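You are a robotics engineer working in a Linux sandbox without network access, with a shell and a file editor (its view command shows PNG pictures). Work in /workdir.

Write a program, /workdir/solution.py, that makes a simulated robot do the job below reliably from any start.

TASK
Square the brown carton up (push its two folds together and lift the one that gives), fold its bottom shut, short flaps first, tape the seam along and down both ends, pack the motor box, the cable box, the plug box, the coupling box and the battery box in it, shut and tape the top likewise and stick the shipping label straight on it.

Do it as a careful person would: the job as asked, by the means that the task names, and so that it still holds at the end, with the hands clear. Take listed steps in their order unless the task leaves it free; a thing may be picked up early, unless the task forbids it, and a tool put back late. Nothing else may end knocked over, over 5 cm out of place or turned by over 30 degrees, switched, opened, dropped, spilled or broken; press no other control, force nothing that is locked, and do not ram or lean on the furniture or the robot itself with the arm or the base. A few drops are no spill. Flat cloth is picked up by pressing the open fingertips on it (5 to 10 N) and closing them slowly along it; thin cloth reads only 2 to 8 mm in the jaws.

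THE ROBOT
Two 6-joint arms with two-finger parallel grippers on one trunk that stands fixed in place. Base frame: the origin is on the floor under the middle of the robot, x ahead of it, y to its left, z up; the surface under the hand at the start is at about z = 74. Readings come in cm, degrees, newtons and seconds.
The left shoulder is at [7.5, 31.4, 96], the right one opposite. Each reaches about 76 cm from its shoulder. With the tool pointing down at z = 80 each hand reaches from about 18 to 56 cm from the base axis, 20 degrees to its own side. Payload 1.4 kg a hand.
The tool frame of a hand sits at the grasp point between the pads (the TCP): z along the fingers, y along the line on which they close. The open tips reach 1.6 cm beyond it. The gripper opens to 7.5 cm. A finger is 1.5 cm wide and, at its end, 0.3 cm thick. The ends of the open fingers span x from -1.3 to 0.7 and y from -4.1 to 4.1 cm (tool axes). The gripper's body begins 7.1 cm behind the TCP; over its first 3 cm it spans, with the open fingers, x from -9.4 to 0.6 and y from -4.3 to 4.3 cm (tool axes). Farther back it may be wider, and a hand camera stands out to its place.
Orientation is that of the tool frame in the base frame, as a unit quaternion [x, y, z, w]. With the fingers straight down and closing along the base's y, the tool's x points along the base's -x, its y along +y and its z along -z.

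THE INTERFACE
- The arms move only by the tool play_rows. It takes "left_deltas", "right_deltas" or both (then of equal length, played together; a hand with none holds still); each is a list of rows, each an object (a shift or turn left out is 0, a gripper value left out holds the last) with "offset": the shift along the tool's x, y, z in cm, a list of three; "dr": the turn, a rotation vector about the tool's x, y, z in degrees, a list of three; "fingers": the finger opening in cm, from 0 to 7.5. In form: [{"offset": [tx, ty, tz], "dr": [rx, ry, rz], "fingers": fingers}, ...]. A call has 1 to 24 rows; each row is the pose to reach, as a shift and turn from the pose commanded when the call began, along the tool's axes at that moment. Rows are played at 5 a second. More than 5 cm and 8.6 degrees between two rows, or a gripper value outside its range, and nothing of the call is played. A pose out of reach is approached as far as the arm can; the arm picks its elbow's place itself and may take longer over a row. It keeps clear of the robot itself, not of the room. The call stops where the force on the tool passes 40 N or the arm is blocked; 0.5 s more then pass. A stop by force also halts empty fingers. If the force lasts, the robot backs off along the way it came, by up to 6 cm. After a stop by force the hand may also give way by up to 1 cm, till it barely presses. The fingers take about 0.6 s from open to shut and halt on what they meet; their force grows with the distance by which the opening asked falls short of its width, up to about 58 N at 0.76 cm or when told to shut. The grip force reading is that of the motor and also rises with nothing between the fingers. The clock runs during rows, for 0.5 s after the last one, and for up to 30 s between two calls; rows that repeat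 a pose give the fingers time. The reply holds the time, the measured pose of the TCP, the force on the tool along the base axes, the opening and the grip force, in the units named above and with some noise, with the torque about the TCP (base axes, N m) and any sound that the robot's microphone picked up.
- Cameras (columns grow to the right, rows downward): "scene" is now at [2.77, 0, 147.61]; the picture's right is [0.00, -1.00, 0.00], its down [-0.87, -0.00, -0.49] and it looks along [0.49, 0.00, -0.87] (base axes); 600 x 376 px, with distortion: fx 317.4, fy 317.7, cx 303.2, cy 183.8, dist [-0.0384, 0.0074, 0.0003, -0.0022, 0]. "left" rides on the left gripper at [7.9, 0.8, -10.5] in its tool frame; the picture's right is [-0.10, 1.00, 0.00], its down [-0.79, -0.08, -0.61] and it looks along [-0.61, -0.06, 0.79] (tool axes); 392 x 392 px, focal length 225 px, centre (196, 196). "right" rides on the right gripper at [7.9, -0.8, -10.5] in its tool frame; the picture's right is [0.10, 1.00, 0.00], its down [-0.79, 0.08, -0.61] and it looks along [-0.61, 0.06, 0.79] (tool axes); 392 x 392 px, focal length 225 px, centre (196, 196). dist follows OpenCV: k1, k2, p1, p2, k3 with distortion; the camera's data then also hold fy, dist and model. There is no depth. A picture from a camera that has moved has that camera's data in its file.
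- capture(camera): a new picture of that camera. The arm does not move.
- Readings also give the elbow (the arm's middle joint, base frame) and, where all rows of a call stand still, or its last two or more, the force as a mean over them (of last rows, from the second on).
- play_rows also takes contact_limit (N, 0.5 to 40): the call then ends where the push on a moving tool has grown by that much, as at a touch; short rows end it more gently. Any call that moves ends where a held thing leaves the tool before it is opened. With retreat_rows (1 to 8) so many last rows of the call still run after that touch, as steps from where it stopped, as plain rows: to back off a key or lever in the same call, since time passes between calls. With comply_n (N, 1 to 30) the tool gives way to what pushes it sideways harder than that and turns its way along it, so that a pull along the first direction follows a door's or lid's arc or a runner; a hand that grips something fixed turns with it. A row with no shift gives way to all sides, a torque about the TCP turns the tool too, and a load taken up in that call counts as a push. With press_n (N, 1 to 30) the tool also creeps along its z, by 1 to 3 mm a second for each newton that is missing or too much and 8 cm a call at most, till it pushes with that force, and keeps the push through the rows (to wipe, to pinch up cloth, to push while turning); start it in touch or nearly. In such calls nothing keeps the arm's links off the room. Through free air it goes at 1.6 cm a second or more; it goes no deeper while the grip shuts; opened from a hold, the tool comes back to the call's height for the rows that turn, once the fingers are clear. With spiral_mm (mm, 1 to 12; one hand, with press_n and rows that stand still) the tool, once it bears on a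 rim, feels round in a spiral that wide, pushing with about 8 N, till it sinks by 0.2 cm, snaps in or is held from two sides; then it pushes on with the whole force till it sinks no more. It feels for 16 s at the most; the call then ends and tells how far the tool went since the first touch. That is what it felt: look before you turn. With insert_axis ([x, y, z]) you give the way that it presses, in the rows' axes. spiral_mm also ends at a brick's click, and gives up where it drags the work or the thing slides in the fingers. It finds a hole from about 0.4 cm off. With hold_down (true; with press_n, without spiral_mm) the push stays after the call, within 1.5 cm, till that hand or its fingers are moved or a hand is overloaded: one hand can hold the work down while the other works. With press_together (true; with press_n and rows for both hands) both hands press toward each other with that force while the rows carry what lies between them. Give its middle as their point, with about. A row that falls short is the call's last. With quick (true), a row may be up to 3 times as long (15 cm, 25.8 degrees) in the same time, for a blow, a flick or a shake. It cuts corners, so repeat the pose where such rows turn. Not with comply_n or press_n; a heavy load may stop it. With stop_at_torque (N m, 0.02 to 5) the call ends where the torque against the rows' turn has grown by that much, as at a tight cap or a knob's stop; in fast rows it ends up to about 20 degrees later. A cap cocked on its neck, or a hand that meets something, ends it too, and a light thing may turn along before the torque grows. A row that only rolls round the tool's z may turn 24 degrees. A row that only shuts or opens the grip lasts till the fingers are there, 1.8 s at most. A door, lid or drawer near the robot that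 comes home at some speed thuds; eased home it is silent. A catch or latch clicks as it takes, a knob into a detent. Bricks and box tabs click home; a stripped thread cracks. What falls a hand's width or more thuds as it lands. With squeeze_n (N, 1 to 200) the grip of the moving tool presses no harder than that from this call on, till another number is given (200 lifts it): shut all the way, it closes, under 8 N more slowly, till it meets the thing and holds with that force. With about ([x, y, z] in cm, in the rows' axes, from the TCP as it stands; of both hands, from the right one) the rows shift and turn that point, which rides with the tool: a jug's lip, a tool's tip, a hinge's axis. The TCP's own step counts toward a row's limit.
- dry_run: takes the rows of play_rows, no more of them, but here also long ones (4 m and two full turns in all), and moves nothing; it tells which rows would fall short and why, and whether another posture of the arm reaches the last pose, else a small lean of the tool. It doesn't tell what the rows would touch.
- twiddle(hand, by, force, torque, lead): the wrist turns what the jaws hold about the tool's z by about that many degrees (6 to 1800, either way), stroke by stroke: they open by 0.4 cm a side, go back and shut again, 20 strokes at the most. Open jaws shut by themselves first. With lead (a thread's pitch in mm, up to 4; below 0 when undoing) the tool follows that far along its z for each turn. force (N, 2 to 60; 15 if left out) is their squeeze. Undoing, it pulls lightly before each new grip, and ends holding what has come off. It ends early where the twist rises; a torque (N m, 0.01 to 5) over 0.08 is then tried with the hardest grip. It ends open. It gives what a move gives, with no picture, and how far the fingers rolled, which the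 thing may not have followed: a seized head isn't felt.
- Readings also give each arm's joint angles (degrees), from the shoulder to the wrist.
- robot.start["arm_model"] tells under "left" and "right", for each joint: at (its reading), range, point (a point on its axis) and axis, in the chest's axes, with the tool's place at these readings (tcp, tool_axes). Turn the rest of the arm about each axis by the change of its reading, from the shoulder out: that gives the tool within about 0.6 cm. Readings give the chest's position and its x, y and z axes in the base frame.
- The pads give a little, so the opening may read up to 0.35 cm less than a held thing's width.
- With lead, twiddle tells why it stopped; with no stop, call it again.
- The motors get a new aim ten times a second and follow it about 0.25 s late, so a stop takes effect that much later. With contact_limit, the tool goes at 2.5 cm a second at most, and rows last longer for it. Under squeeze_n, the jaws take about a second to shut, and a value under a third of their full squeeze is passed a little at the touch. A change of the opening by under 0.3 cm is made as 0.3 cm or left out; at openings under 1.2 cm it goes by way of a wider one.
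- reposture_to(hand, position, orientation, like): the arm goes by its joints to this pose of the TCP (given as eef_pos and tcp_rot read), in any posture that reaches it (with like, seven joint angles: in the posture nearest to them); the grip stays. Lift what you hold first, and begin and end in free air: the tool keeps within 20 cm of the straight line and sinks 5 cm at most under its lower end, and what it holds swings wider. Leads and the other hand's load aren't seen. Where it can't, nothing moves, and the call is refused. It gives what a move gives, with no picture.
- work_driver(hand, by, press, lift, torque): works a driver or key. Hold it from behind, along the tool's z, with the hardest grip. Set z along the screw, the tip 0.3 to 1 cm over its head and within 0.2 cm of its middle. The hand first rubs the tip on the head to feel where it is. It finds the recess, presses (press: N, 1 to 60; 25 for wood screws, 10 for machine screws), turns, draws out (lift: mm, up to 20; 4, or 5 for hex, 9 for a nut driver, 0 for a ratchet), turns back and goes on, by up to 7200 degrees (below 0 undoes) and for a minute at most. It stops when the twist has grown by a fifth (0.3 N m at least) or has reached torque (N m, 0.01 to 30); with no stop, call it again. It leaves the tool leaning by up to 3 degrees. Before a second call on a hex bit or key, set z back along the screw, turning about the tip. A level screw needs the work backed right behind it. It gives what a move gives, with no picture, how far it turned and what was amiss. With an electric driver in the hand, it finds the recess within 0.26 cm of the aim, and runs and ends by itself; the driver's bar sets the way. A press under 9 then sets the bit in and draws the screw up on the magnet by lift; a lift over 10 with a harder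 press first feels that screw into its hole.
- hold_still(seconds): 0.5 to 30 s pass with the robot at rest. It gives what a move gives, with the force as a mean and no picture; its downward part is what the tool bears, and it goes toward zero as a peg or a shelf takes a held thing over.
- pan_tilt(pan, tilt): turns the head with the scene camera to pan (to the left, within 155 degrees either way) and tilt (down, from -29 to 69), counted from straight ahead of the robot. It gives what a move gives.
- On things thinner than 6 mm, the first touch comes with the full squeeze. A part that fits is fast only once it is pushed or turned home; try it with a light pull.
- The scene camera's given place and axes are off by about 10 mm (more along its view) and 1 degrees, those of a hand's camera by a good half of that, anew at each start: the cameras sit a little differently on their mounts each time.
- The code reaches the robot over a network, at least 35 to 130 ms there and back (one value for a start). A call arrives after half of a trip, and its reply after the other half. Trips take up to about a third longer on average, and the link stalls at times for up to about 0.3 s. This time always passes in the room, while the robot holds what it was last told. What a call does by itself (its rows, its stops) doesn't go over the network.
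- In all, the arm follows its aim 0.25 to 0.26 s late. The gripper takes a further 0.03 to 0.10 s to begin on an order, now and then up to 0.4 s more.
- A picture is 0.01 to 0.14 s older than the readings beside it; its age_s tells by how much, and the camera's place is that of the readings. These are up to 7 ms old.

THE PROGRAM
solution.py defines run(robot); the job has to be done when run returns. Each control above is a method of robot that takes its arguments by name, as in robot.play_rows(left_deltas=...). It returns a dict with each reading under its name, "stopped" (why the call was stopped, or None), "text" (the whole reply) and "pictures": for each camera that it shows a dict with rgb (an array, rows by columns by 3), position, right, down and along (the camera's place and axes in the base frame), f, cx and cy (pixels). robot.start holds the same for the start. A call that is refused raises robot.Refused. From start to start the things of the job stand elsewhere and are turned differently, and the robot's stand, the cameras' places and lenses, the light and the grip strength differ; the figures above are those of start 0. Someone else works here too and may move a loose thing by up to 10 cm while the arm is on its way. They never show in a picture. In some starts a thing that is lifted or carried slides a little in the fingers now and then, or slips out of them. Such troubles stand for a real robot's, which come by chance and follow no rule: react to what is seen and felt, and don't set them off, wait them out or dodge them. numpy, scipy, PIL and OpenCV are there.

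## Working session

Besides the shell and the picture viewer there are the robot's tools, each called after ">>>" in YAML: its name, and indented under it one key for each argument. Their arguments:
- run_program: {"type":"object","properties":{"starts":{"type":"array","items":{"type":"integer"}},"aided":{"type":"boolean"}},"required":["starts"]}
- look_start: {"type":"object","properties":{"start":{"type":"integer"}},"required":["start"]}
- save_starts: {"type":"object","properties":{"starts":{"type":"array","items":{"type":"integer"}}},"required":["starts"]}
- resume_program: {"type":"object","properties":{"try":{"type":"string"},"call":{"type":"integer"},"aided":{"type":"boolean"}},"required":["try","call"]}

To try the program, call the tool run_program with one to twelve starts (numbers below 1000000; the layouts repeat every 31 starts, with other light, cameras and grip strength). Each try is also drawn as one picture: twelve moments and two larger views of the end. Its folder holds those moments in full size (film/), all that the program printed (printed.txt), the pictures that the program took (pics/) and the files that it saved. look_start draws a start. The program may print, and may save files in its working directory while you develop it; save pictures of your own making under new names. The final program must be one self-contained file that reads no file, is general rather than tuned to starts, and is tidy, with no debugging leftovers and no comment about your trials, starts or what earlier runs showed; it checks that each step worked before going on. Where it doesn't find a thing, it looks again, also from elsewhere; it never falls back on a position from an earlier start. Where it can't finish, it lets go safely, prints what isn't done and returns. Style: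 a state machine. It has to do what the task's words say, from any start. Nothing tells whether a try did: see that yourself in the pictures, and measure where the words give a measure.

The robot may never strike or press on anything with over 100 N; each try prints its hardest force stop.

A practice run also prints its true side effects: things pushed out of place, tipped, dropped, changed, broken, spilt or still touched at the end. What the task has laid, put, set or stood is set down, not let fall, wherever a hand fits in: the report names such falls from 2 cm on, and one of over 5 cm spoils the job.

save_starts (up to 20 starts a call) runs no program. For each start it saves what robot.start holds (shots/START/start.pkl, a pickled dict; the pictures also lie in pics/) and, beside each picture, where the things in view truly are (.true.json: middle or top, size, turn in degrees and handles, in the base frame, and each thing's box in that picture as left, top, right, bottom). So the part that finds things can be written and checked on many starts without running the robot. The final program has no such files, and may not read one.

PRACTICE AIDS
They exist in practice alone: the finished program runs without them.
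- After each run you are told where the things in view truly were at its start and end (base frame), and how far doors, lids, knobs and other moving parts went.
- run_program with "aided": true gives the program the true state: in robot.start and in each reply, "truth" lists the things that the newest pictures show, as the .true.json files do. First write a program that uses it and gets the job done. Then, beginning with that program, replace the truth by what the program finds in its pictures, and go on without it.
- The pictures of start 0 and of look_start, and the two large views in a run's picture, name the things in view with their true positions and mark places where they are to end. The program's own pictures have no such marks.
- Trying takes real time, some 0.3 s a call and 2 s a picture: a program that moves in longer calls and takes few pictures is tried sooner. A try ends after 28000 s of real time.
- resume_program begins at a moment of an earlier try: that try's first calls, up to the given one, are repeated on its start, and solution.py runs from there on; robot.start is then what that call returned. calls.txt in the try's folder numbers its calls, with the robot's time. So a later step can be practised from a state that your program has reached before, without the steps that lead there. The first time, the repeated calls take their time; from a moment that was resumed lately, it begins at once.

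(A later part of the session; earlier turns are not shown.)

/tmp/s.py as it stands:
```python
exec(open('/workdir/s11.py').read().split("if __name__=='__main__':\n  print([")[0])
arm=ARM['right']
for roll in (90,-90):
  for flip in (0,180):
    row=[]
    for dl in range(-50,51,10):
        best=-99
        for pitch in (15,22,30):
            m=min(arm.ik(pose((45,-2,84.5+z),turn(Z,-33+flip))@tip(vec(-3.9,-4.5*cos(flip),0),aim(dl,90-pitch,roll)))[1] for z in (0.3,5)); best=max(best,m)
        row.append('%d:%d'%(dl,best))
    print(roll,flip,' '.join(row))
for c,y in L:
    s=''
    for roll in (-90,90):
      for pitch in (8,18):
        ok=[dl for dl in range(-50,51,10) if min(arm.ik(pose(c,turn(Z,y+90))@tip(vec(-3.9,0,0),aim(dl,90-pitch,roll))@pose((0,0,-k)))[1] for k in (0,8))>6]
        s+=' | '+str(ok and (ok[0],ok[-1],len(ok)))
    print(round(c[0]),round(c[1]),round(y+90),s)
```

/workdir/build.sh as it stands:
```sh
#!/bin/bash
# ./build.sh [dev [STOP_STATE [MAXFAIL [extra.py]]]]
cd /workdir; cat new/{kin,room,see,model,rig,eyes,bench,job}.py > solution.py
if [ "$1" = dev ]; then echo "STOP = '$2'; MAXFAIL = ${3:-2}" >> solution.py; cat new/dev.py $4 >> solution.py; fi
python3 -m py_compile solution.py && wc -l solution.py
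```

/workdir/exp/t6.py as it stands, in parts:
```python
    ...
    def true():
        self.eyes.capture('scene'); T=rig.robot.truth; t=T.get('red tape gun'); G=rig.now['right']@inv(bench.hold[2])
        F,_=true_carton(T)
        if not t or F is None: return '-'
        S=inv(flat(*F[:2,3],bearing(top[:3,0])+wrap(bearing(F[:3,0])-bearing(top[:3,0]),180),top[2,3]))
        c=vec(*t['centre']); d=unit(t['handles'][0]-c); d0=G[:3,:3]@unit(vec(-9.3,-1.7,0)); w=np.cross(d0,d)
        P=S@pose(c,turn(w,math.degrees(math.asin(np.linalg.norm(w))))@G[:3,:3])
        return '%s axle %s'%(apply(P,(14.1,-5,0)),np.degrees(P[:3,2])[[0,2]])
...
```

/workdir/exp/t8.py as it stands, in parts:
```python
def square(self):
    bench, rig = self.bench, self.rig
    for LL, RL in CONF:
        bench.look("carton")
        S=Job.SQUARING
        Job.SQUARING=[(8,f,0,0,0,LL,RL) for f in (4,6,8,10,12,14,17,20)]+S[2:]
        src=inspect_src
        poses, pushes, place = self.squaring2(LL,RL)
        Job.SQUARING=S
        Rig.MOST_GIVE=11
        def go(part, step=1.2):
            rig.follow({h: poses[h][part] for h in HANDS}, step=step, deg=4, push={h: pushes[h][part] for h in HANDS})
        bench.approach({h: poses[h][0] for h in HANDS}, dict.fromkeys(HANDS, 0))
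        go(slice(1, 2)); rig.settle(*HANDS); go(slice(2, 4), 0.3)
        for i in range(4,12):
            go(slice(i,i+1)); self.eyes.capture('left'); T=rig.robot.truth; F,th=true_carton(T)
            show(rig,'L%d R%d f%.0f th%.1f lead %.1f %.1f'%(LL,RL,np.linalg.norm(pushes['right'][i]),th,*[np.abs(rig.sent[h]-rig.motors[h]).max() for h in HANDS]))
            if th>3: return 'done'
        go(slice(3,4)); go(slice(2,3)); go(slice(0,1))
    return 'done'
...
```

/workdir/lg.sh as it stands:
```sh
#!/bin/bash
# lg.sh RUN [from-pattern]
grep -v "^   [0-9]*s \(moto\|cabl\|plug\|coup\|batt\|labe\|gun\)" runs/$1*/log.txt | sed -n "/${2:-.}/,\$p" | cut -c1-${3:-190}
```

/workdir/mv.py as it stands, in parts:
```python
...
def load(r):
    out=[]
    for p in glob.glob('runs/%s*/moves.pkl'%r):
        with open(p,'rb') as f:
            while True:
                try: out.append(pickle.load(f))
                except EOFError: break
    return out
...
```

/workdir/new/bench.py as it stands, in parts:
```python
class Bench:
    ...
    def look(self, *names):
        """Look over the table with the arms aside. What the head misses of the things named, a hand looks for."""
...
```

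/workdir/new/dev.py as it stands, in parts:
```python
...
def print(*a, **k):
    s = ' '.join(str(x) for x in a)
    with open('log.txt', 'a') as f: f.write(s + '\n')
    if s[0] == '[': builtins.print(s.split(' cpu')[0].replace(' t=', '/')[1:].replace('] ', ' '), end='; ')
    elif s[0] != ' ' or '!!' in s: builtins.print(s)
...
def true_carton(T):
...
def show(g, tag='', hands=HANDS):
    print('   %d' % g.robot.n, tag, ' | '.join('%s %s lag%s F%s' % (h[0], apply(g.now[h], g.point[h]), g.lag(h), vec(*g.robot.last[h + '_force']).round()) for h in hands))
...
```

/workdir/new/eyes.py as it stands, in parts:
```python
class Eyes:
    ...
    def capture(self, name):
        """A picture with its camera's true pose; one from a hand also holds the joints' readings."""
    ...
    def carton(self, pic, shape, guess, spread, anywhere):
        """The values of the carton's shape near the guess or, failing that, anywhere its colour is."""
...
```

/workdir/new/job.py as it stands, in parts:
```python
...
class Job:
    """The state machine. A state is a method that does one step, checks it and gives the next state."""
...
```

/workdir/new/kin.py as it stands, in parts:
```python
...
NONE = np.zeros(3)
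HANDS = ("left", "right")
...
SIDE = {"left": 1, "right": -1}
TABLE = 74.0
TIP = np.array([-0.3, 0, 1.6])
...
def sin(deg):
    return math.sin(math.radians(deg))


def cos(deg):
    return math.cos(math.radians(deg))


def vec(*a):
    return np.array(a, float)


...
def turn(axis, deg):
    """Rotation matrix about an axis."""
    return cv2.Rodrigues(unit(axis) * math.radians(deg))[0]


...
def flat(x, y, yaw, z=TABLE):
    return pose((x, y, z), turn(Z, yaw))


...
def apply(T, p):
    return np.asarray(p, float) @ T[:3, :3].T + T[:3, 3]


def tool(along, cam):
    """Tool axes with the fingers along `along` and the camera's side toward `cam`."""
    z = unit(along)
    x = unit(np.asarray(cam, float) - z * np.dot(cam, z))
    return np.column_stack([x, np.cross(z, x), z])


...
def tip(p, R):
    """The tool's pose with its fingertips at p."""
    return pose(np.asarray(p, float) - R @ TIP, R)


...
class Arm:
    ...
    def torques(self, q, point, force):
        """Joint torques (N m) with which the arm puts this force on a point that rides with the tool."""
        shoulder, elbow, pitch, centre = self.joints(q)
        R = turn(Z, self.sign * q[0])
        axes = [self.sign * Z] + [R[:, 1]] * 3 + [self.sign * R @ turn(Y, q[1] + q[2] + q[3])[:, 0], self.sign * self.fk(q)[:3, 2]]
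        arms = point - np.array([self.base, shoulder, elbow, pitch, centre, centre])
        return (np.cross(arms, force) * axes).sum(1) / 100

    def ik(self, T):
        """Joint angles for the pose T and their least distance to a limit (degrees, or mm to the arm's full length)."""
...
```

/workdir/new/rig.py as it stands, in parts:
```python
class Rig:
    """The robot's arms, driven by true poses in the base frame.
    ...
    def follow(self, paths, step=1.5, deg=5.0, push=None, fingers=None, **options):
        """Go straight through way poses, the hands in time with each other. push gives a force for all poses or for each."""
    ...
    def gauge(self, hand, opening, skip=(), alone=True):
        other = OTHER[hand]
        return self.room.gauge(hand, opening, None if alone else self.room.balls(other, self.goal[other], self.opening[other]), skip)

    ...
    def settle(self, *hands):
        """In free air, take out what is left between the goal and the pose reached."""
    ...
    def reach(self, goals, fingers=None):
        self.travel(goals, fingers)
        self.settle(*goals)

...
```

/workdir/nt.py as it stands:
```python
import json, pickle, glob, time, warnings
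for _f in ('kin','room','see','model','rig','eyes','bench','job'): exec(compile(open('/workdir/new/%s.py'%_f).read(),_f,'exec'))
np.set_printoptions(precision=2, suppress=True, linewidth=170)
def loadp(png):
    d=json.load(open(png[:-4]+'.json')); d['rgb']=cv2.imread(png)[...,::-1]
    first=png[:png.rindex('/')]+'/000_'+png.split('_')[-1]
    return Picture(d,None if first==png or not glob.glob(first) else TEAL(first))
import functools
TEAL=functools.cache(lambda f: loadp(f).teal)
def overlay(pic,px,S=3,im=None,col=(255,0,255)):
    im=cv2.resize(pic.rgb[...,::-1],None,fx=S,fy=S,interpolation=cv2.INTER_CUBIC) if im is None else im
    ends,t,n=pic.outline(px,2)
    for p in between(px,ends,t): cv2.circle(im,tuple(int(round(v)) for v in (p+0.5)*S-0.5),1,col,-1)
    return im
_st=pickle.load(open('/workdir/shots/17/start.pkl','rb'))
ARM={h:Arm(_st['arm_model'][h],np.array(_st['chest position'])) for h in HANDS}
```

```bash
cd /workdir; ./lg.sh 098
```

```text
[135 t=216] square cpu1
   136s carton [ 49  11 -15   1]  q0.98
   148 L28 R-10 f4 th2.0 lead 2.1 2.3 l [52.1 23.3 74. ] lag[-0.4  0.1 -0.1] F[2. 5. 0.] | r [ 42.  -16.4  76. ] lag[ 0.1  0.  -0. ] F[-2. -4. -3.]
   150 L28 R-10 f6 th2.0 lead 3.4 3.8 l [52.1 23.2 74. ] lag[-0.4  0.  -0.1] F[4. 9. 0.] | r [ 41.9 -16.3  76.1] lag[0.  0.2 0. ] F[-3. -8. -4.]
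   152 L28 R-10 f8 th2.0 lead 5.1 5.7 l [52.1 23.1 74. ] lag[-0.4 -0.  -0.1] F[4. 9. 0.] | r [ 41.8 -16.1  76.1] lag[-0.1  0.3  0.1] F[-3. -9. -3.]
   154 L28 R-10 f10 th2.0 lead 6.8 7.4 l [52.1 23.  74. ] lag[-0.4 -0.1 -0.1] F[ 5. 13.  1.] | r [ 41.8 -16.   76.2] lag[-0.1  0.4  0.1] F[ -3. -12.  -4.]
   156 L28 R-10 f12 th2.0 lead 8.4 9.4 l [52.  22.9 74. ] lag[-0.5 -0.2 -0.1] F[ 3. 14.  0.] | r [ 41.8 -16.   76.3] lag[-0.1  0.4  0.2] F[ -0. -12.  -3.]
   158 L28 R-10 f14 th2.0 lead 9.2 9.6 l [52.  22.8 74.1] lag[-0.4 -0.3 -0. ] F[ 6. 16.  0.] | r [ 41.7 -16.   76.3] lag[-0.2  0.4  0.2] F[ -3. -12.  -3.]
   160 L28 R-10 f17 th2.0 lead 9.2 9.6 l [52.  22.9 74.1] lag[-0.5 -0.3 -0. ] F[ 1. 13. -0.] | r [ 41.8 -16.   76.3] lag[-0.1  0.5  0.3] F[ -2. -12.  -2.]
   162 L28 R-10 f20 th2.0 lead 9.2 9.7 l [52.  22.8 74.1] lag[-0.5 -0.3 -0. ] F[ 6. 16. -2.] | r [ 41.7 -16.   76.3] lag[-0.2  0.4  0.3] F[ -2. -12.  -3.]
   167s carton [ 49  12 -15   1]  q0.99
   176 L28 R0 f4 th2.0 lead 2.0 3.1 l [52.3 23.5 74.1] lag[-0.4 -0.1 -0. ] F[ 7.  7. -1.] | r [ 41.6 -15.8  76.1] lag[-0.1  0.1  0. ] F[-2. -6. -2.]
   178 L28 R0 f6 th2.0 lead 3.0 4.8 l [52.2 23.4 74.1] lag[-0.4 -0.1 -0. ] F[ 4.  8. -0.] | r [ 41.6 -15.7  76.1] lag[-0.2  0.1  0.1] F[-1. -7. -3.]
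   180 L28 R0 f8 th2.0 lead 4.6 6.5 l [52.2 23.3 74. ] lag[-0.5 -0.3 -0.1] F[ 5. 10.  1.] | r [ 41.5 -15.7  76.1] lag[-0.2  0.2  0.1] F[-2. -8. -4.]
   182 L28 R0 f10 th2.0 lead 6.2 8.1 l [52.1 23.2 74. ] lag[-0.5 -0.3 -0.1] F[ 5. 12.  1.] | r [ 41.5 -15.6  76.1] lag[-0.3  0.3  0.1] F[-0. -9. -4.]
   184 L28 R0 f12 th2.0 lead 7.9 9.7 l [52.1 23.1 74. ] lag[-0.5 -0.4 -0.1] F[ 7. 14.  0.] | r [ 41.6 -15.5  76.2] lag[-0.2  0.4  0.2] F[ -2. -12.  -4.]
   186 L28 R0 f14 th2.0 lead 8.8 10.0 l [52.1 23.1 74.1] lag[-0.5 -0.5 -0. ] F[ 8. 15. -0.] | r [ 41.5 -15.5  76.2] lag[-0.2  0.4  0.2] F[ -3. -13.  -3.]
   188 L28 R0 f17 th2.0 lead 8.9 10.0 l [52.1 23.1 74. ] lag[-0.6 -0.5 -0.1] F[ 5. 15.  0.] | r [ 41.5 -15.5  76.2] lag[-0.2  0.4  0.2] F[ -2. -14.  -3.]
   190 L28 R0 f20 th2.0 lead 8.9 10.1 l [52.1 23.1 74.1] lag[-0.5 -0.5 -0. ] F[ 7. 15. -1.] | r [ 41.5 -15.5  76.2] lag[-0.3  0.4  0.2] F[ -2. -14.  -4.]
   195s carton [ 49  12 -15   1] e[-2.9 -9.1 -7. ] -16 tilt25 th90  q0.98
   206 L28 R12 f4 th2.0 lead 2.1 2.3 l [49.6 24.7 74.1] lag[-0.2  0.   0. ] F[4. 6. 0.] | r [ 39.1 -14.6  76.1] lag[0.2 0.2 0.1] F[-2. -5. -3.]
   208 L28 R12 f6 th2.0 lead 3.2 3.9 l [49.6 24.5 74.1] lag[-0.2 -0.1  0. ] F[7. 8. 0.] | r [ 39.  -14.5  76.2] lag[0.1 0.3 0.1] F[-2. -7. -4.]
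   210 L28 R12 f8 th2.0 lead 4.8 5.3 l [49.5 24.5 74.1] lag[-0.4 -0.1 -0. ] F[ 2. 10. -0.] | r [ 39.  -14.4  76.2] lag[0.  0.4 0.1] F[-4. -9. -4.]
   212 L28 R12 f10 th2.0 lead 6.3 6.7 l [49.4 24.4 74.1] lag[-0.4 -0.2 -0. ] F[ 5. 12. -0.] | r [ 39.  -14.4  76.3] lag[0.1 0.4 0.2] F[ -1. -11.  -3.]
   214 L28 R12 f12 th2.0 lead 8.0 8.2 l [49.4 24.3 74.1] lag[-0.5 -0.3 -0. ] F[ 5. 14.  1.] | r [ 39.  -14.3  76.3] lag[0.1 0.5 0.3] F[ -2. -13.  -3.]
   216 L28 R12 f14 th2.0 lead 8.9 9.3 l [49.3 24.2 74.1] lag[-0.5 -0.4 -0. ] F[ 5. 15. -0.] | r [ 38.9 -14.2  76.3] lag[0.  0.6 0.3] F[ -4. -14.  -3.]
   218 L28 R12 f17 th2.0 lead 9.0 9.4 l [49.3 24.3 74.1] lag[-0.6 -0.4 -0. ] F[ 4. 15. -0.] | r [ 38.9 -14.2  76.3] lag[-0.   0.6  0.3] F[ -5. -14.  -3.]
   220 L28 R12 f20 th2.0 lead 9.0 9.5 l [49.3 24.3 74.1] lag[-0.5 -0.4 -0. ] F[ 4. 14. -0.] | r [ 38.9 -14.2  76.4] lag[0.  0.6 0.3] F[ -5. -15.  -4.]
   225s carton [ 50  12 -16   1] e[-2.9 -9.1 -7.1] -16 tilt25 th90  q0.98
   237 L40 R0 f4 th2.0 lead 2.3 2.4 l [50.1 25.2 74.1] lag[0.1 0.3 0. ] F[ 7.  8. -0.] | r [ 39.1 -14.   76.2] lag[0.1 0.5 0.1] F[-1. -5. -3.]
   239 L40 R0 f6 th2.0 lead 3.6 4.4 l [50.  25.2 74.2] lag[0.  0.2 0.1] F[ 4. 10. -2.] | r [ 39.1 -13.9  76.2] lag[0.1 0.6 0.2] F[-2. -8. -3.]
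   241 L40 R0 f8 th2.0 lead 5.2 6.2 l [50.  25.1 74.1] lag[-0.   0.1  0. ] F[ 7. 12. -2.] | r [ 39.1 -13.8  76.3] lag[0.  0.7 0.2] F[-2. -9. -4.]
   243 L40 R0 f10 th2.0 lead 6.8 8.0 l [49.9 25.  74.2] lag[-0.1  0.   0.1] F[ 7. 14. -1.] | r [ 39.  -13.7  76.3] lag[-0.   0.8  0.2] F[ -2. -11.  -3.]
   245 L40 R0 f12 th2.0 lead 8.3 9.6 l [49.9 24.9 74.2] lag[-0.1 -0.1  0.1] F[ 6. 15. -1.] | r [ 39.  -13.7  76.4] lag[-0.1  0.9  0.3] F[ -3. -13.  -4.]
   247 L40 R0 f14 th2.0 lead 9.9 10.1 l [50.  24.7 74.2] lag[-0.  -0.3  0.1] F[ 6. 16. -2.] | r [ 38.8 -13.7  76.4] lag[-0.3  0.8  0.3] F[ -5. -13.  -2.]
   249 L40 R0 f17 th2.0 lead 11.3 11.1 l [50.  24.2 74.2] lag[-0.  -0.7  0.1] F[ 8. 15. -2.] | r [ 38.4 -14.1  76.3] lag[-0.6  0.4  0.3] F[ -5. -14.  -3.]
   251 L40 R0 f20 th2.0 lead 11.3 11.2 l [50.  24.1 74.2] lag[-0.  -0.8  0.1] F[ 8. 15. -1.] | r [ 38.5 -14.1  76.4] lag[-0.6  0.4  0.3] F[ -5. -14.  -3.]
The carton is packed, taped and labelled.
```

```bash
cd /workdir; sed -e 's/(4,6,8,10,12,14,17,20)/(8,13,14.5,16,17.5,19,20.5,22)/; s/MOST_GIVE=11/MOST_GIVE=14.3/' exp/t8base.py > exp/t8.py; echo "CONF=[(28,0),(40,15)]" >> exp/t8.py; ./build.sh dev none 1 exp/t8.py
```

```text
2040 solution.py
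```

>>> resume_program:
  try: "095_start38"
  call: 134
  aided: true

```text
start 38: the program ran to its end; ended at 264 s after 51 calls; force stops 0; side effects: pk carton is still touched; pk carton right is still touched; pk carton left is still touched; picture: runs/099_start38/film.png
truly, at the start (base frame, cm): brown carton middle [49.9, 11.3, 74.2], turned -105.0 degrees; motor box middle [30.9, 48.3, 76.1], turned 88.0 degrees; brown carton inside top [45.6, 12.5, 82.8], turned -105.0 degrees; cable box middle [42.6, 48.2, 75.8], turned -124.0 degrees; plug box middle [70.8, 36.2, 75.6], turned 92.0 degrees; coupling box middle [72.4, 18.5, 76.0], turned 102.0 degrees; battery box middle [64.1, 27.1, 75.3], turned 130.0 degrees; shipping label middle [71.2, -26.2, 81.5], turned -102.0 degrees; brown carton back bottom flap middle [36.5, -2.7, 75.2], turned to 0.0 degrees (shut 90.0, open 0.0); brown carton back wall middle [45.6, -5.1, 75.2], turned to 178.0 degrees (shut 90.0, open 0.0); brown carton front bottom flap middle [40.8, 13.7, 74.2], turned to 0.0 degrees (shut 90.0, open 0.0); brown carton left bottom flap middle [42.1, 17.0, 74.9], turned to 0.0 degrees (shut 90.0, open 0.0); brown carton back top flap middle [54.6, -7.5, 75.2], turned to 0.0 degrees (shut 90.0, open 0.0); brown carton left wall middle [50.8, 14.7, 74.9], turned to 2.0 degrees (shut 90.0, open 0.0); brown carton front top flap middle [59.0, 9.0, 74.2], turned to 0.0 degrees (shut 90.0, open 0.0); brown carton left top flap middle [59.5, 12.5, 74.9], turned to 0.0 degrees (shut 90.0, open 0.0)
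truly, at the end (base frame, cm): brown carton middle [49.8, 11.5, 74.2], turned -106.0 degrees; motor box middle [30.9, 48.3, 76.1], turned 88.0 degrees; brown carton inside top [45.6, 12.8, 82.8], turned -106.0 degrees; cable box middle [42.6, 48.2, 75.8], turned -124.0 degrees; plug box middle [58.2, 35.3, 75.6], turned 92.0 degrees; coupling box middle [33.7, 63.8, 76.0], turned 142.0 degrees; battery box middle [56.9, 50.0, 75.3], turned 113.0 degrees; shipping label middle [71.2, -26.2, 81.5], turned -102.0 degrees; brown carton right wall middle [44.2, -8.1, 75.5], turned to 8.8 degrees (shut 90.0, open 0.0); brown carton left wall middle [50.8, 15.0, 75.9], turned to 8.8 degrees (shut 90.0, open 0.0); brown carton right bottom flap middle [35.6, -5.6, 75.5], turned to -0.0 degrees (shut 90.0, open 0.0); brown carton left bottom flap middle [42.2, 17.5, 75.9], turned to 0.0 degrees (shut 90.0, open 0.0); brown carton back wall middle [45.2, -4.6, 77.2], turned to 171.2 degrees (shut 90.0, open 0.0); brown carton left top flap middle [59.5, 12.6, 75.9], turned to 0.0 degrees (shut 90.0, open 0.0); brown carton back bottom flap middle [36.2, -2.0, 77.2], turned to 0.0 degrees (shut 90.0, open 0.0); brown carton front bottom flap middle [40.8, 14.1, 74.2], turned to 0.1 degrees (shut 90.0, open 0.0)
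truly, parts that move: brown carton back bottom flap turns from 90 (shut) to 0 (open) degrees: 0 at the start, 0 to 0 on the way, 0 at the end; brown carton back wall turns from 90 (shut) to 0 (open) degrees: 178 at the start, 171.2 to 178 on the way, 171.2 at the end; brown carton front bottom flap turns from 90 (shut) to 0 (open) degrees: 0 at the start, 0 to 0.1 on the way, 0.1 at the end; brown carton left bottom flap turns from 90 (shut) to 0 (open) degrees: 0 at the start, 0 to 0 on the way, 0 at the end; brown carton back top flap turns from 90 (shut) to 0 (open) degrees: 0 at the start, 0 to 0 on the way, 0 at the end; brown carton left wall turns from 90 (shut) to 0 (open) degrees: 2 at the start, 2 to 8.8 on the way, 8.8 at the end; brown carton front top flap turns from 90 (shut) to 0 (open) degrees: 0 at the start, 0 to 0.2 on the way, 0.2 at the end; brown carton left top flap turns from 90 (shut) to 0 (open) degrees: 0 at the start, 0 to 0 on the way, 0 at the end
135/216 square; The carton is packed, taped and labelled.
```

```bash
cd /workdir; ./lg.sh 099
```

```text
[135 t=216] square cpu1
   136s carton [ 49  11 -15   1]  q0.98
   145 L28 R0 f8 th2.0 lead 4.6 6.2 l [51.9 22.9 74. ] lag[-0.6 -0.2 -0.1] F[ 5. 10. -1.] | r [ 41.6 -16.2  76.2] lag[-0.3  0.3  0.1] F[-4. -9. -4.]
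   147 L28 R0 f13 th2.0 lead 8.6 10.6 l [51.8 22.7 74. ] lag[-0.7 -0.5 -0.1] F[ 5. 16.  1.] | r [ 41.6 -15.9  76.3] lag[-0.3  0.5  0.2] F[ -5. -14.  -3.]
   149 L28 R0 f14 th2.0 lead 9.8 11.9 l [51.8 22.6 74. ] lag[-0.7 -0.5 -0.1] F[ 4. 16.  0.] | r [ 41.5 -15.9  76.3] lag[-0.4  0.5  0.2] F[ -5. -16.  -3.]
   151 L28 R0 f16 th2.0 lead 11.0 13.3 l [51.7 22.6 74. ] lag[-0.7 -0.6 -0.1] F[ 6. 19. -0.] | r [ 41.4 -15.8  76.3] lag[-0.5  0.6  0.3] F[ -6. -18.  -4.]
   153 L28 R0 f17 th2.0 lead 11.6 13.7 l [51.7 22.5 74. ] lag[-0.8 -0.6 -0.1] F[ 5. 18.  0.] | r [ 41.4 -15.8  76.4] lag[-0.5  0.6  0.3] F[ -4. -18.  -2.]
   155 L28 R0 f19 th2.0 lead 11.6 13.7 l [51.7 22.5 74.1] lag[-0.7 -0.6 -0. ] F[ 5. 18.  0.] | r [ 41.4 -15.8  76.4] lag[-0.5  0.6  0.3] F[ -5. -18.  -3.]
   157 L28 R0 f20 th2.0 lead 11.7 13.8 l [51.8 22.5 74.1] lag[-0.7 -0.6 -0. ] F[ 8. 19.  1.] | r [ 41.4 -15.8  76.4] lag[-0.5  0.6  0.3] F[ -4. -17.  -2.]
   159 L28 R0 f22 th2.0 lead 11.7 13.8 l [51.7 22.5 74. ] lag[-0.8 -0.6 -0.1] F[ 7. 18.  0.] | r [ 41.4 -15.7  76.4] lag[-0.5  0.7  0.3] F[ -4. -17.  -4.]
   164s carton [ 49  12 -15   1]  q0.98
   173 L40 R15 f8 th2.0 lead 4.7 4.7 l [52.3 23.2 74.1] lag[-0.3 -0.2 -0. ] F[ 5. 11. -1.] | r [ 41.8 -15.7  76.1] lag[0.  0.4 0. ] F[-3. -9. -3.]
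   175 L40 R15 f13 th2.0 lead 8.5 8.7 l [52.4 22.8 74.1] lag[-0.2 -0.6  0. ] F[ 9. 16. -2.] | r [ 41.5 -15.6  76.2] lag[-0.3  0.5  0.1] F[ -4. -14.  -3.]
   177 L40 R15 f14 th2.0 lead 9.7 9.7 l [52.4 22.7 74.2] lag[-0.2 -0.6  0.1] F[ 8. 16. -1.] | r [ 41.5 -15.6  76.2] lag[-0.3  0.6  0.1] F[ -6. -16.  -4.]
   179 L40 R15 f16 th2.0 lead 10.8 10.9 l [52.5 22.6 74.1] lag[-0.1 -0.7  0. ] F[ 7. 18. -2.] | r [ 41.5 -15.5  76.3] lag[-0.3  0.6  0.2] F[ -4. -16.  -4.]
   181 L40 R15 f17 th2.0 lead 12.0 11.6 l [52.6 22.6 74.1] lag[-0.  -0.8  0. ] F[ 8. 17. -2.] | r [ 41.4 -15.4  76.3] lag[-0.4  0.7  0.2] F[ -6. -18.  -2.]
   183 L40 R15 f19 th2.0 lead 13.1 11.7 l [52.5 22.4 74.2] lag[-0.1 -1.   0.1] F[10. 20. -2.] | r [ 41.4 -15.5  76.3] lag[-0.4  0.6  0.2] F[ -6. -17.  -3.]
   185 L40 R15 f20 th8.8 lead 13.6 12.1 l [52.5 22.1 74.2] lag[-0.1 -1.2  0.1] F[ 8. 20. -2.] | r [ 41.2 -15.7  76.2] lag[-0.6  0.5  0.2] F[ -7. -18.  -4.]
The carton is packed, taped and labelled.
```

```bash
cd /workdir; python3 - <<'E'
import json,glob,numpy as np
np.set_printoptions(precision=2,suppress=True)
for s in (0,5):
  for f in glob.glob(f'shots/{s}/pics/*.true.json'):
    T=json.load(open(f)); T=T if isinstance(T,list) else T.get('things',T)
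    for t in T:
        if 'carton' in t['name'] and 'flap' not in t['name']: print(s,{k:v for k,v in t.items() if k not in('box',)})
E
grep -n "def square" -A40 exp/sq.py | head -70
```

```text
0 {'name': 'brown carton', 'centre': [35.4, 5.1, 74.2], 'size': [24.0, 10.1, 0.4], 'yaw': -76.0, 'tilt': 0, 'foot_top_z': [74.0, 74.3]}
0 {'name': 'brown carton inside', 'top': [31.1, 4.0, 82.8], 'size': [22.8, 15.8], 'yaw': -76.0}
0 {'name': 'brown carton back wall', 'centre': [39.6, -11.4, 75.2], 'moves': 'turns', 'axis': [-0.97, -0.25, 0.0], 'pivot': [42.6, -23.0, 75.0], 'now': 178.0, 'shut_open': [90.0, 0.0]}
0 {'name': 'brown carton left wall', 'centre': [34.5, 8.5, 74.9], 'moves': 'turns', 'axis': [-0.97, -0.25, 0.0], 'pivot': [36.6, 0.3, 75.0], 'now': 2.0, 'shut_open': [90.0, 0.0]}
0 {'name': 'brown carton', 'centre': [35.4, 5.1, 74.2], 'size': [24.0, 10.1, 0.4], 'yaw': -76.0, 'tilt': 0, 'foot_top_z': [74.0, 74.3]}
0 {'name': 'brown carton inside', 'top': [31.1, 4.0, 82.8], 'size': [22.8, 15.8], 'yaw': -76.0}
0 {'name': 'brown carton back wall', 'centre': [39.6, -11.4, 75.2], 'moves': 'turns', 'axis': [-0.97, -0.25, 0.0], 'pivot': [42.6, -23.0, 75.0], 'now': 178.0, 'shut_open': [90.0, 0.0]}
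0 {'name': 'brown carton left wall', 'centre': [34.5, 8.5, 74.9], 'moves': 'turns', 'axis': [-0.97, -0.25, 0.0], 'pivot': [36.6, 0.3, 75.0], 'now': 2.0, 'shut_open': [90.0, 0.0]}
0 {'name': 'brown carton', 'centre': [35.4, 5.1, 74.2], 'size': [24.0, 10.1, 0.4], 'yaw': -76.0, 'tilt': 0, 'foot_top_z': [74.0, 74.3]}
0 {'name': 'brown carton inside', 'top': [31.1, 4.0, 82.8], 'size': [22.8, 15.8], 'yaw': -76.0}
0 {'name': 'brown carton back wall', 'centre': [39.6, -11.4, 75.2], 'moves': 'turns', 'axis': [-0.97, -0.25, 0.0], 'pivot': [42.6, -23.0, 75.0], 'now': 178.0, 'shut_open': [90.0, 0.0]}
0 {'name': 'brown carton left wall', 'centre': [34.5, 8.5, 74.9], 'moves': 'turns', 'axis': [-0.97, -0.25, 0.0], 'pivot': [36.6, 0.3, 75.0], 'now': 2.0, 'shut_open': [90.0, 0.0]}
5 {'name': 'brown carton', 'centre': [46.0, -3.7, 74.2], 'size': [24.0, 10.1, 0.4], 'yaw': -72.0, 'tilt': 0, 'foot_top_z': [74.0, 74.3]}
5 {'name': 'brown carton inside', 'top': [41.8, -5.0, 82.8], 'size': [22.8, 15.8], 'yaw': -72.0}
5 {'name': 'brown carton left wall', 'centre': [44.9, -0.3, 74.9], 'moves': 'turns', 'axis': [-0.95, -0.31, 0.0], 'pivot': [47.5, -8.4, 75.0], 'now': 2.0, 'shut_open': [90.0, 0.0]}
5 {'name': 'brown carton back wall', 'centre': [51.2, -19.8, 75.2], 'moves': 'turns', 'axis': [-0.95, -0.31, 0.0], 'pivot': [54.9, -31.3, 75.0], 'now': 178.0, 'shut_open': [90.0, 0.0]}
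5 {'name': 'brown carton', 'centre': [46.0, -3.7, 74.2], 'size': [24.0, 10.1, 0.4], 'yaw': -72.0, 'tilt': 0, 'foot_top_z': [74.0, 74.3]}
5 {'name': 'brown carton inside', 'top': [41.8, -5.0, 82.8], 'size': [22.8, 15.8], 'yaw': -72.0}
5 {'name': 'brown carton left wall', 'centre': [44.9, -0.3, 74.9], 'moves': 'turns', 'axis': [-0.95, -0.31, 0.0], 'pivot': [47.5, -8.4, 75.0], 'now': 2.0, 'shut_open': [90.0, 0.0]}
5 {'name': 'brown carton back wall', 'centre': [51.2, -19.8, 75.2], 'moves': 'turns', 'axis': [-0.95, -0.31, 0.0], 'pivot': [54.9, -31.3, 75.0], 'now': 178.0, 'shut_open': [90.0, 0.0]}
5 {'name': 'brown carton', 'centre': [46.0, -3.7, 74.2], 'size': [24.0, 10.1, 0.4], 'yaw': -72.0, 'tilt': 0, 'foot_top_z': [74.0, 74.3]}
5 {'name': 'brown carton inside', 'top': [41.8, -5.0, 82.8], 'size': [22.8, 15.8], 'yaw': -72.0}
5 {'name': 'brown carton left wall', 'centre': [44.9, -0.3, 74.9], 'moves': 'turns', 'axis': [-0.95, -0.31, 0.0], 'pivot': [47.5, -8.4, 75.0], 'now': 2.0, 'shut_open': [90.0, 0.0]}
5 {'name': 'brown carton back wall', 'centre': [51.2, -19.8, 75.2], 'moves': 'turns', 'axis': [-0.95, -0.31, 0.0], 'pivot': [54.9, -31.3, 75.0], 'now': 178.0, 'shut_open': [90.0, 0.0]}
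1:def square(g, C, shift=10):
2-    lean=lambda a: tool(vec(0,sin(a),-cos(a)), -X)
3-    P = lambda y,z,a: C@tip(vec(0,y,z),lean(a))
4-    R = C[:3,:3]
5-    goto(g,{'left':0,'right':0},left=P(13.5,8,-28),right=P(-30.5,8,0))
6-    g.follow({'left':[P(13.5,1.5,-28)],'right':[P(-30.5,1.5,0)]},step=1.5)
7-    g.follow({'left':[P(13.5,0.2,-28)],'right':[P(-30.5,0.2,0)]},step=0.5,push={'left':-1*Z,'right':-1*Z})
8-    g.follow({'left':[P(12.3,0.2,-28)],'right':[P(-28.8,0.3,0)]},step=0.5,push={'left':R@vec(0,-4,-1),'right':R@vec(0,4,0)})
9-    def at(*steps):
10-        L,Rr,FL,FR=[],[],[],[]
11-        for th,f,s,dep,rl,al,ar in steps:
12-            A=vec(0,12.3-rl*cos(th),0.2+rl*sin(th)); r=17-dep*(th>90); B=vec(0,-11.8-r*cos(th)-0.15*dep,r*sin(th)-dep*(th<=90)-0.3); d=R@unit(A-B)*f
13-            L.append(P(A[1]-s,A[2],-al)); Rr.append(P(B[1]-s,B[2],ar)); FL.append(-d-(2*Z if rl==0 else 0*Z)); FR.append(d)
14-        g.follow({'left':L,'right':Rr},step=1.2,deg=4,push={'left':FL,'right':FR}); state(g,th)
15-    at((9,10,0,0,0,28,0),(9,22,0,0,0,28,0)); carton(g)
16-    at((20,10,0,0,0,28,0),(32,6,0,0,0,28,0),(45,4,0,0.5,0,28,0),(60,3,0,1.5,0,28,0),(75,3,0,2.5,0,28,0)); carton(g)
17-    at((80,2,0,2.5,1.5,30,0),(90,2,shift,2.5,2,36,0)); carton(g)
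18-    at((105,3,shift,3,4,52,10),(120,3,shift,3,5,62,20),(137,6,shift,3,6,68,25)); carton(g)
19-    g.robot.hold_still(seconds=3)
20-    at((120,1,shift,3,5,62,20),(100,0,shift,3,5,62,10)); carton(g)
21-    g.follow({'left':[pose(R@vec(0,5,2))@g.goal['left']],'right':[pose(R@vec(0,-9,0))@g.goal['right']]},step=1)
22-
23-def flip(g, c, half, z0, z1, squeeze=7, to=None, rad=16, span=0):
24-    """c: centre xy; squeeze along y"""
25-    side={'left':1,'right':-1}; to=c if to is None else to
26-    def Q(h,p,ang,gap,p0,a,cam):
27-        s=side[h]; R=turn(Y,ang+p0)@tool(vec(cos(a),-s*sin(a),0), -Z)
28-        return tip(p+Y*s*(half+gap),R)
29-    p0=vec(*c,z0); p1=vec(*to,z1)
30-    top=74+rad+1.5
31-    path=[(vec(*c,z0+2),0),(vec(*c,top-1),20),(vec(*(np.add(c,to)/2),top),50),(vec(*to,top),70),(p1+Z*1,90)]
32-    m,best=max((min(g.arm[h].ik(Q(h,p,an,gp,*o))[1] for h in HANDS for p,an,gp in [(p0,0,3),(p0,0,0),(p1,90,4),(p1,90,0)]+[(*x,0) for x in path]),o) for o in [(k,a,cam) for k in range(20,50,3) for a in (36,42) for cam in (1,)])
33-    print('flip',m,best)
34-    P=lambda h,p,ang,gap=0: Q(h,p,ang,gap,*best)
35-    goto(g,{h:span for h in HANDS},**{h:P(h,p0+4*Z,0,4) for h in HANDS})
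36-    g.follow({h:[P(h,p0,0,3),P(h,p0,0,0)] for h in HANDS},step=1,push={h:[NONE,-side[h]*squeeze*Y] for h in HANDS}); state(g,'hold'); carton(g)
37-    g.follow({h:[P(h,p,an) for p,an in path] for h in HANDS},step=1.5,deg=5); state(g,'over'); carton(g)
38-    g.follow({h:[P(h,p1-0.3*Z,90)] for h in HANDS},step=0.5)
39-    g.follow({h:[P(h,p1-0.3*Z,90,0.3),P(h,p1,90,4)] for h in HANDS},step=1,push={h:NONE for h in HANDS}); state(g,'let go')
40-def hang(g, p0, half, top, p1, squeeze=6, a=38, spin=(60,100), show=True):
41-    side={'left':1,'right':-1}
```

```bash
cd /workdir; cat > exp/t8.py <<'E'
def square(self):
    bench, rig = self.bench, self.rig
    Rig.MOST_GIVE=13
    for LL, RL, rise, pl, pr in CONF:
        bench.look("carton"); F=flat(*bench.carton[:3]); lean={'left':LL,'right':RL}; pitch={'left':pl,'right':pr}; z0={'left':0,'right':0}
        def P(h,y,z): return F@tip((0,y,z+z0[h]),turn(Y,-pitch[h])@tool(vec(0,-SIDE[h]*sin(lean[h]),-cos(lean[h])),-X))
        def go(l,r,f=0,dl=0,dr=0,step=0.4): rig.follow({'left':[P('left',*l)],'right':[P('right',*r)]},step=step,push={'left':-f*F[:3,1]-dl*Z,'right':f*F[:3,1]-dr*Z})
        rig.reach({'left':P('left',13.6,4),'right':P('right',-30.2,4)},dict.fromkeys(HANDS,0))
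        go((13.6,1.2),(-30.2,1.2),step=1); rig.settle(*HANDS); go((13.6,0.1),(-30.2,0.1),0,3,3)
        z0={h: apply(rig.now[h],TIP)[2]-TABLE for h in HANDS}
        go((13.4,0),(-30,rise),0,1.5,0); rig.settle('right')
        go((12.3,0),(-28.8,rise),2,1.5,0); zr=apply(rig.now['right'],TIP)[2]-TABLE-z0['right']; go((12.3,0),(-28.8,rise),4,2,0)
        for f in (4,6,8,10,12,14,16,18,20):
            go((12.3,0),(-28.75,rise+1.2),f,2,0); self.eyes.capture('left'); _,th=true_carton(rig.robot.truth)
            if th>3: break
        show(rig,'L%d R%d rise%.1f(%.2f) p%d %d z0 %.2f %.2f f%.0f th%.1f lead %.1f %.1f'%(LL,RL,rise,zr,pl,pr,*z0.values(),f,th,*[np.abs(rig.sent[h]-rig.motors[h]).max() for h in HANDS]))
        go((12.3,0),(-28.8,rise),2,1,0); go((13.6,1),(-30.2,1)); go((13.6,6),(-30.2,6),step=1.5)
        lean['right']=30
        rig.follow({'right':[P('right',-20,7),P('right',-20,1.8),P('right',-20,1.2),P('right',-20,6)]},push={'right':[NONE,NONE,-6*Z,NONE]})
    return 'done'
Job.square=square
CONF=[(35,35,0.55,30,20),(35,35,0.25,30,20),(35,35,0.85,30,20),(35,35,0,30,20),(28,0,0,30,20),(28,35,0.55,30,20),(45,45,0.45,30,20)]
E
./build.sh dev none 1 exp/t8.py
```

```text
2006 solution.py
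```

>>> resume_program:
  try: "095_start38"
  call: 134
  aided: true

```text
start 38: the program ran to its end; ended at 431 s after 197 calls; force stops 1, the hardest at 40 N; side effects: none; picture: runs/100_start38/film.png
truly, at the start (base frame, cm): brown carton middle [49.9, 11.3, 74.2], turned -105.0 degrees; motor box middle [30.9, 48.3, 76.1], turned 88.0 degrees; brown carton inside top [45.6, 12.5, 82.8], turned -105.0 degrees; cable box middle [42.6, 48.2, 75.8], turned -124.0 degrees; plug box middle [70.8, 36.2, 75.6], turned 92.0 degrees; coupling box middle [72.4, 18.5, 76.0], turned 102.0 degrees; battery box middle [64.1, 27.1, 75.3], turned 130.0 degrees; shipping label middle [71.2, -26.2, 81.5], turned -102.0 degrees; brown carton back bottom flap middle [36.5, -2.7, 75.2], turned to 0.0 degrees (shut 90.0, open 0.0); brown carton back wall middle [45.6, -5.1, 75.2], turned to 178.0 degrees (shut 90.0, open 0.0); brown carton front bottom flap middle [40.8, 13.7, 74.2], turned to 0.0 degrees (shut 90.0, open 0.0); brown carton left bottom flap middle [42.1, 17.0, 74.9], turned to 0.0 degrees (shut 90.0, open 0.0); brown carton back top flap middle [54.6, -7.5, 75.2], turned to 0.0 degrees (shut 90.0, open 0.0); brown carton left wall middle [50.8, 14.7, 74.9], turned to 2.0 degrees (shut 90.0, open 0.0); brown carton front top flap middle [59.0, 9.0, 74.2], turned to 0.0 degrees (shut 90.0, open 0.0); brown carton left top flap middle [59.5, 12.5, 74.9], turned to 0.0 degrees (shut 90.0, open 0.0)
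truly, at the end (base frame, cm): brown carton middle [46.7, -0.7, 74.2], turned -99.0 degrees; motor box middle [30.9, 48.3, 76.1], turned 88.0 degrees; brown carton inside top [42.3, 0.0, 82.8], turned -99.0 degrees; cable box middle [42.6, 48.2, 75.8], turned -124.0 degrees; plug box middle [58.2, 35.3, 75.6], turned 92.0 degrees; coupling box middle [33.7, 63.8, 76.0], turned 142.0 degrees; battery box middle [56.9, 50.0, 75.3], turned 113.0 degrees; shipping label middle [71.2, -26.2, 81.5], turned -102.0 degrees; red tape gun middle [37.5, -41.1, 76.9], turned 42.0 degrees; brown carton back bottom flap middle [34.7, -15.9, 75.2], turned to 0.0 degrees (shut 90.0, open 0.0); brown carton back wall middle [44.0, -17.4, 75.2], turned to 178.0 degrees (shut 90.0, open 0.0)
truly, parts that move: brown carton back bottom flap turns from 90 (shut) to 0 (open) degrees: 0 at the start, 0 to 0 on the way, 0 at the end; brown carton back wall turns from 90 (shut) to 0 (open) degrees: 178 at the start, 174.1 to 178 on the way, 178 at the end; brown carton front bottom flap turns from 90 (shut) to 0 (open) degrees: 0 at the start, 0 to 0 on the way, 0 at the end; brown carton left bottom flap turns from 90 (shut) to 0 (open) degrees: 0 at the start, 0 to 0 on the way, 0 at the end; brown carton back top flap turns from 90 (shut) to 0 (open) degrees: 0 at the start, 0 to 0 on the way, 0 at the end; brown carton left wall turns from 90 (shut) to 0 (open) degrees: 2 at the start, 2 to 5.9 on the way, 2 at the end; brown carton front top flap turns from 90 (shut) to 0 (open) degrees: 0 at the start, 0 to 0 on the way, 0 at the end; brown carton left top flap turns from 90 (shut) to 0 (open) degrees: 0 at the start, 0 to 0 on the way, 0 at the end
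135/216 square;    !! call 323 stopped: stopped in row 1 (left hand): the force on the tool passed its limit at 40 N (the readings are from after the stop); the commanded pose is now the measured one
Could not square the carton up: a move was cut short (stopped in row 1 (left hand): the force on the tool passed its limit at 40 N (the readings are from after the stop); the commanded pose is now the measured one).
331/431 square;
```

```bash
cd /workdir; ./lg.sh 100
```

```text
[135 t=216] square cpu1
   136s carton [ 49  11 -15   1]  q0.98
   164 L35 R35 rise0.6(1.30) p30 20 z0 -0.02 0.02 f20 th2.0 lead 1.4 1.5 l [47.7 15.2 75.9] lag[-4.8 -8.   2. ] F[-1.  1.  1.] | r [ 43. -10.  80.] lag[1.2 6.5 4.3] F[-1. -2. -3.]
   170s carton [ 48   8 -14   1]  q0.98
   196 L35 R35 rise0.2(0.36) p30 20 z0 0.01 -0.02 f16 th5.9 lead 10.1 10.2 l [50.8 19.1 74.2] lag[-0.5 -0.4  0.2] F[ 5. 18.  1.] | r [ 41.3 -19.6  75.6] lag[-0.1  0.8  0.2] F[ -4. -17.  -4.]
   202s carton [ 48   8 -13   1]  q0.99
   233 L35 R35 rise0.8(1.24) p30 20 z0 0.07 0.00 f20 th2.0 lead 1.3 1.6 l [46.9 13.  75.8] lag[-4.4 -7.   1.7] F[ 3.  1. -0.] | r [ 41.7 -13.9  79. ] lag[0. 6. 3.] F[-1. -1. -2.]
   239s carton [ 47   4 -12   0]  q0.98
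   265 L35 R35 rise0.0(0.26) p30 20 z0 0.03 0.62 f20 th2.0 lead 1.5 1.3 l [45.9  9.7 75.8] lag[-4.  -6.6  1.7] F[1. 1. 1.] | r [ 40.3 -18.2  77.9] lag[-1.2  5.7  2.1] F[ 0. -0. -2.]
   271s carton [ 46   1 -10   0]  q0.98
   303 L28 R0 rise0.0(0.02) p30 20 z0 0.04 -0.11 f20 th2.0 lead 10.6 12.1 l [48.1 12.5 74.2] lag[-0.6 -0.8  0.1] F[ 1. 16.  9.] | r [ 41.6 -27.2  75.1] lag[ 0.2 -0.1  0. ] F[ -2. -16.  -3.]
   309s carton [ 47   1 -11   0]  q0.98
   !! call 323 stopped: stopped in row 1 (left hand): the force on the tool passed its limit at 40 N (the readings are from after the stop); the commanded pose is now the measured one
Could not square the carton up: a move was cut short (stopped in row 1 (left hand): the force on the tool passed its limit at 40 N (the readings are from after the stop); the commanded pose 
[331 t=431] square cpu14
```

```bash
cd /workdir; cat > a5.py <<'E'
from nt import *
from types import SimpleNamespace as NS
rig=Rig(NS(start=pickle.load(open('shots/38/start.pkl','rb'))))
LAY=pickle.load(open('layouts.pkl','rb'))
def cap(h,F,lean,pitch,spin=0,down=0):
    R=turn(Y,-pitch)@tool(vec(0,-SIDE[h]*sin(lean),-cos(lean)),-X)@turn(Z,spin)
    T=F@tip((0,12.3 if h=='left' else -28.8,0.1),R); q,m=rig.arm[h].ik(T)
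    t=rig.arm[h].torques(q,apply(T,TIP),-SIDE[h]*F[:3,1]-down*Z)/rig.STIFFNESS
    return m,14/np.abs(t).max(),np.abs(t).argmax()+1,rig.gauge(h,0)(q[None])[0,2:].min()
if __name__=='__main__':
  for n in (7,0,3,12):
    F=flat(*LAY[n]['carton']); print(n,LAY[n]['carton'])
    for h in HANDS:
        for lean in (0,15,28,40,50):
            print(' ',h,lean,' '.join('p%d:m%.0f F%.0f(J%d) g%.1f'%(p,*cap(h,F,lean,p)) for p in (-15,0,15,30)))
E
python3 a5.py
```

```text
7 (np.float64(49.946666218300805), np.float64(11.335314297038657), -15.0)
  left 0 p-15:m-47 F15(J5) g0.7 p0:m17 F13(J5) g1.0 p15:m56 F13(J5) g1.0 p30:m71 F13(J5) g0.9
  left 15 p-15:m-55 F15(J5) g0.6 p0:m6 F14(J5) g0.9 p15:m50 F14(J5) g0.9 p30:m66 F14(J5) g0.8
  left 28 p-15:m-64 F18(J5) g0.6 p0:m-8 F15(J5) g0.6 p15:m41 F15(J5) g0.7 p30:m52 F15(J5) g0.6
  left 40 p-15:m-75 F22(J5) g0.6 p0:m-26 F18(J5) g0.4 p15:m25 F18(J5) g0.4 p30:m40 F18(J5) g0.4
  left 50 p-15:m-86 F30(J5) g0.8 p0:m-45 F24(J5) g0.4 p15:m-1 F21(J5) g0.2 p30:m32 F22(J5) g0.2
  right 0 p-15:m24 F15(J5) g0.9 p0:m46 F16(J5) g1.0 p15:m66 F16(J4) g1.0 p30:m51 F15(J4) g0.9
  right 15 p-15:m37 F16(J5) g0.7 p0:m59 F16(J5) g0.9 p15:m56 F16(J5) g0.9 p30:m41 F16(J5) g0.8
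  right 28 p-15:m47 F17(J5) g0.5 p0:m62 F18(J5) g0.6 p15:m51 F18(J5) g0.7 p30:m37 F18(J5) g0.6
  right 40 p-15:m46 F20(J5) g0.3 p0:m50 F20(J5) g0.4 p15:m48 F20(J5) g0.4 p30:m35 F20(J5) g0.4
  right 50 p-15:m36 F24(J5) g0.0 p0:m40 F25(J5) g0.1 p15:m44 F25(J5) g0.2 p30:m37 F24(J5) g0.2
0 (np.float64(35.46633076824199), np.float64(5.088648530198505), 14.0)
  left 0 p-15:m43 F16(J5) g0.9 p0:m55 F16(J4) g1.0 p15:m41 F14(J4) g1.0 p30:m29 F13(J4) g-0.5
  left 15 p-15:m54 F16(J5) g0.7 p0:m45 F16(J5) g0.9 p15:m31 F17(J5) g0.9 p30:m18 F16(J4) g-1.1
  left 28 p-15:m55 F17(J5) g0.5 p0:m40 F18(J5) g0.6 p15:m26 F18(J5) g0.6 p30:m13 F18(J5) g-1.2
  left 40 p-15:m46 F20(J5) g0.3 p0:m37 F20(J5) g0.4 p15:m23 F20(J5) g0.4 p30:m12 F20(J5) g-1.0
  left 50 p-15:m36 F23(J5) g0.0 p0:m36 F24(J5) g0.1 p15:m24 F24(J5) g0.2 p30:m14 F24(J5) g-0.6
  right 0 p-15:m23 F13(J5) g0.9 p0:m48 F13(J5) g1.0 p15:m60 F13(J5) g1.0 p30:m42 F13(J5) g0.9
  right 15 p-15:m20 F14(J5) g0.7 p0:m45 F14(J5) g0.9 p15:m63 F14(J5) g0.9 p30:m45 F14(J5) g0.8
  right 28 p-15:m16 F15(J5) g0.5 p0:m40 F15(J5) g0.6 p15:m57 F15(J5) g0.7 p30:m51 F15(J5) g0.6
  right 40 p-15:m10 F17(J5) g0.3 p0:m32 F18(J5) g0.4 p15:m46 F18(J5) g0.4 p30:m40 F18(J5) g0.4
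  right 50 p-15:m2 F21(J5) g0.0 p0:m23 F21(J5) g0.1 p15:m38 F22(J5) g0.2 p30:m32 F22(J5) g0.2
3 (np.float64(42.84457320834625), np.float64(0.9726701605508483), 26.0)
  left 0 p-15:m37 F14(J4) g0.9 p0:m52 F12(J4) g1.0 p15:m61 F11(J4) g1.0 p30:m51 F11(J4) g0.9
  left 15 p-15:m55 F16(J4) g0.7 p0:m57 F14(J4) g0.9 p15:m46 F12(J4) g0.9 p30:m36 F12(J4) g0.8
  left 28 p-15:m57 F19(J4) g0.5 p0:m47 F16(J4) g0.6 p15:m36 F15(J4) g0.7 p30:m26 F14(J4) g0.6
  left 40 p-15:m48 F23(J4) g0.3 p0:m40 F20(J4) g0.4 p15:m29 F18(J4) g0.4 p30:m21 F17(J4) g0.4
  left 50 p-15:m40 F28(J4) g0.0 p0:m35 F25(J4) g0.1 p15:m27 F23(J4) g0.2 p30:m18 F22(J4) g0.2
  right 0 p-15:m-63 F15(J5) g0.7 p0:m-2 F14(J5) g1.0 p15:m50 F14(J5) g1.0 p30:m71 F14(J5) g0.9
  right 15 p-15:m-83 F17(J5) g0.6 p0:m-26 F15(J5) g0.7 p15:m33 F15(J5) g0.9 p30:m61 F15(J5) g0.8
  right 28 p-15:m-102 F21(J5) g0.6 p0:m-51 F18(J5) g0.5 p15:m1 F17(J5) g0.7 p30:m47 F17(J5) g0.6
  right 40 p-15:m-120 F27(J4) g0.9 p0:m-77 F24(J5) g0.5 p15:m-33 F21(J5) g0.4 p30:m11 F20(J4) g0.4
  right 50 p-15:m-136 F28(J4) g1.3 p0:m-100 F25(J4) g0.8 p15:m-64 F23(J4) g0.5 p30:m-30 F22(J4) g0.3
12 (np.float64(46.83578868212728), np.float64(-0.7816432911085167), -29.0)
  left 0 p-15:m-79 F15(J5) g0.6 p0:m-16 F14(J5) g0.9 p15:m49 F13(J5) g1.0 p30:m70 F13(J5) g0.9
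  left 15 p-15:m-87 F16(J5) g0.6 p0:m-25 F14(J5) g0.7 p15:m39 F14(J5) g0.9 p30:m67 F14(J5) g0.8
  left 28 p-15:m-95 F19(J5) g0.6 p0:m-39 F16(J5) g0.5 p15:m20 F15(J5) g0.7 p30:m53 F15(J5) g0.6
  left 40 p-15:m-105 F24(J5) g0.7 p0:m-55 F19(J5) g0.5 p15:m-3 F18(J5) g0.4 p30:m41 F18(J5) g0.4
  left 50 p-15:m-114 F35(J5) g1.0 p0:m-73 F25(J5) g0.5 p15:m-28 F22(J5) g0.3 p30:m17 F21(J5) g0.2
  right 0 p-15:m45 F15(J5) g0.9 p0:m49 F16(J5) g1.0 p15:m35 F15(J4) g1.0 p30:m23 F14(J4) g0.9
  right 15 p-15:m55 F15(J5) g0.7 p0:m41 F16(J5) g0.9 p15:m26 F16(J5) g0.9 p30:m13 F17(J5) g-0.2
  right 28 p-15:m51 F16(J5) g0.5 p0:m36 F17(J5) g0.6 p15:m22 F17(J5) g0.6 p30:m9 F17(J5) g-1.0
  right 40 p-15:m46 F19(J5) g0.3 p0:m34 F19(J5) g0.4 p15:m21 F19(J5) g-0.1 p30:m9 F19(J5) g-1.5
  right 50 p-15:m37 F22(J5) g0.0 p0:m34 F22(J5) g0.1 p15:m22 F22(J5) g-0.5 p30:m11 F22(J5) g-1.5
```

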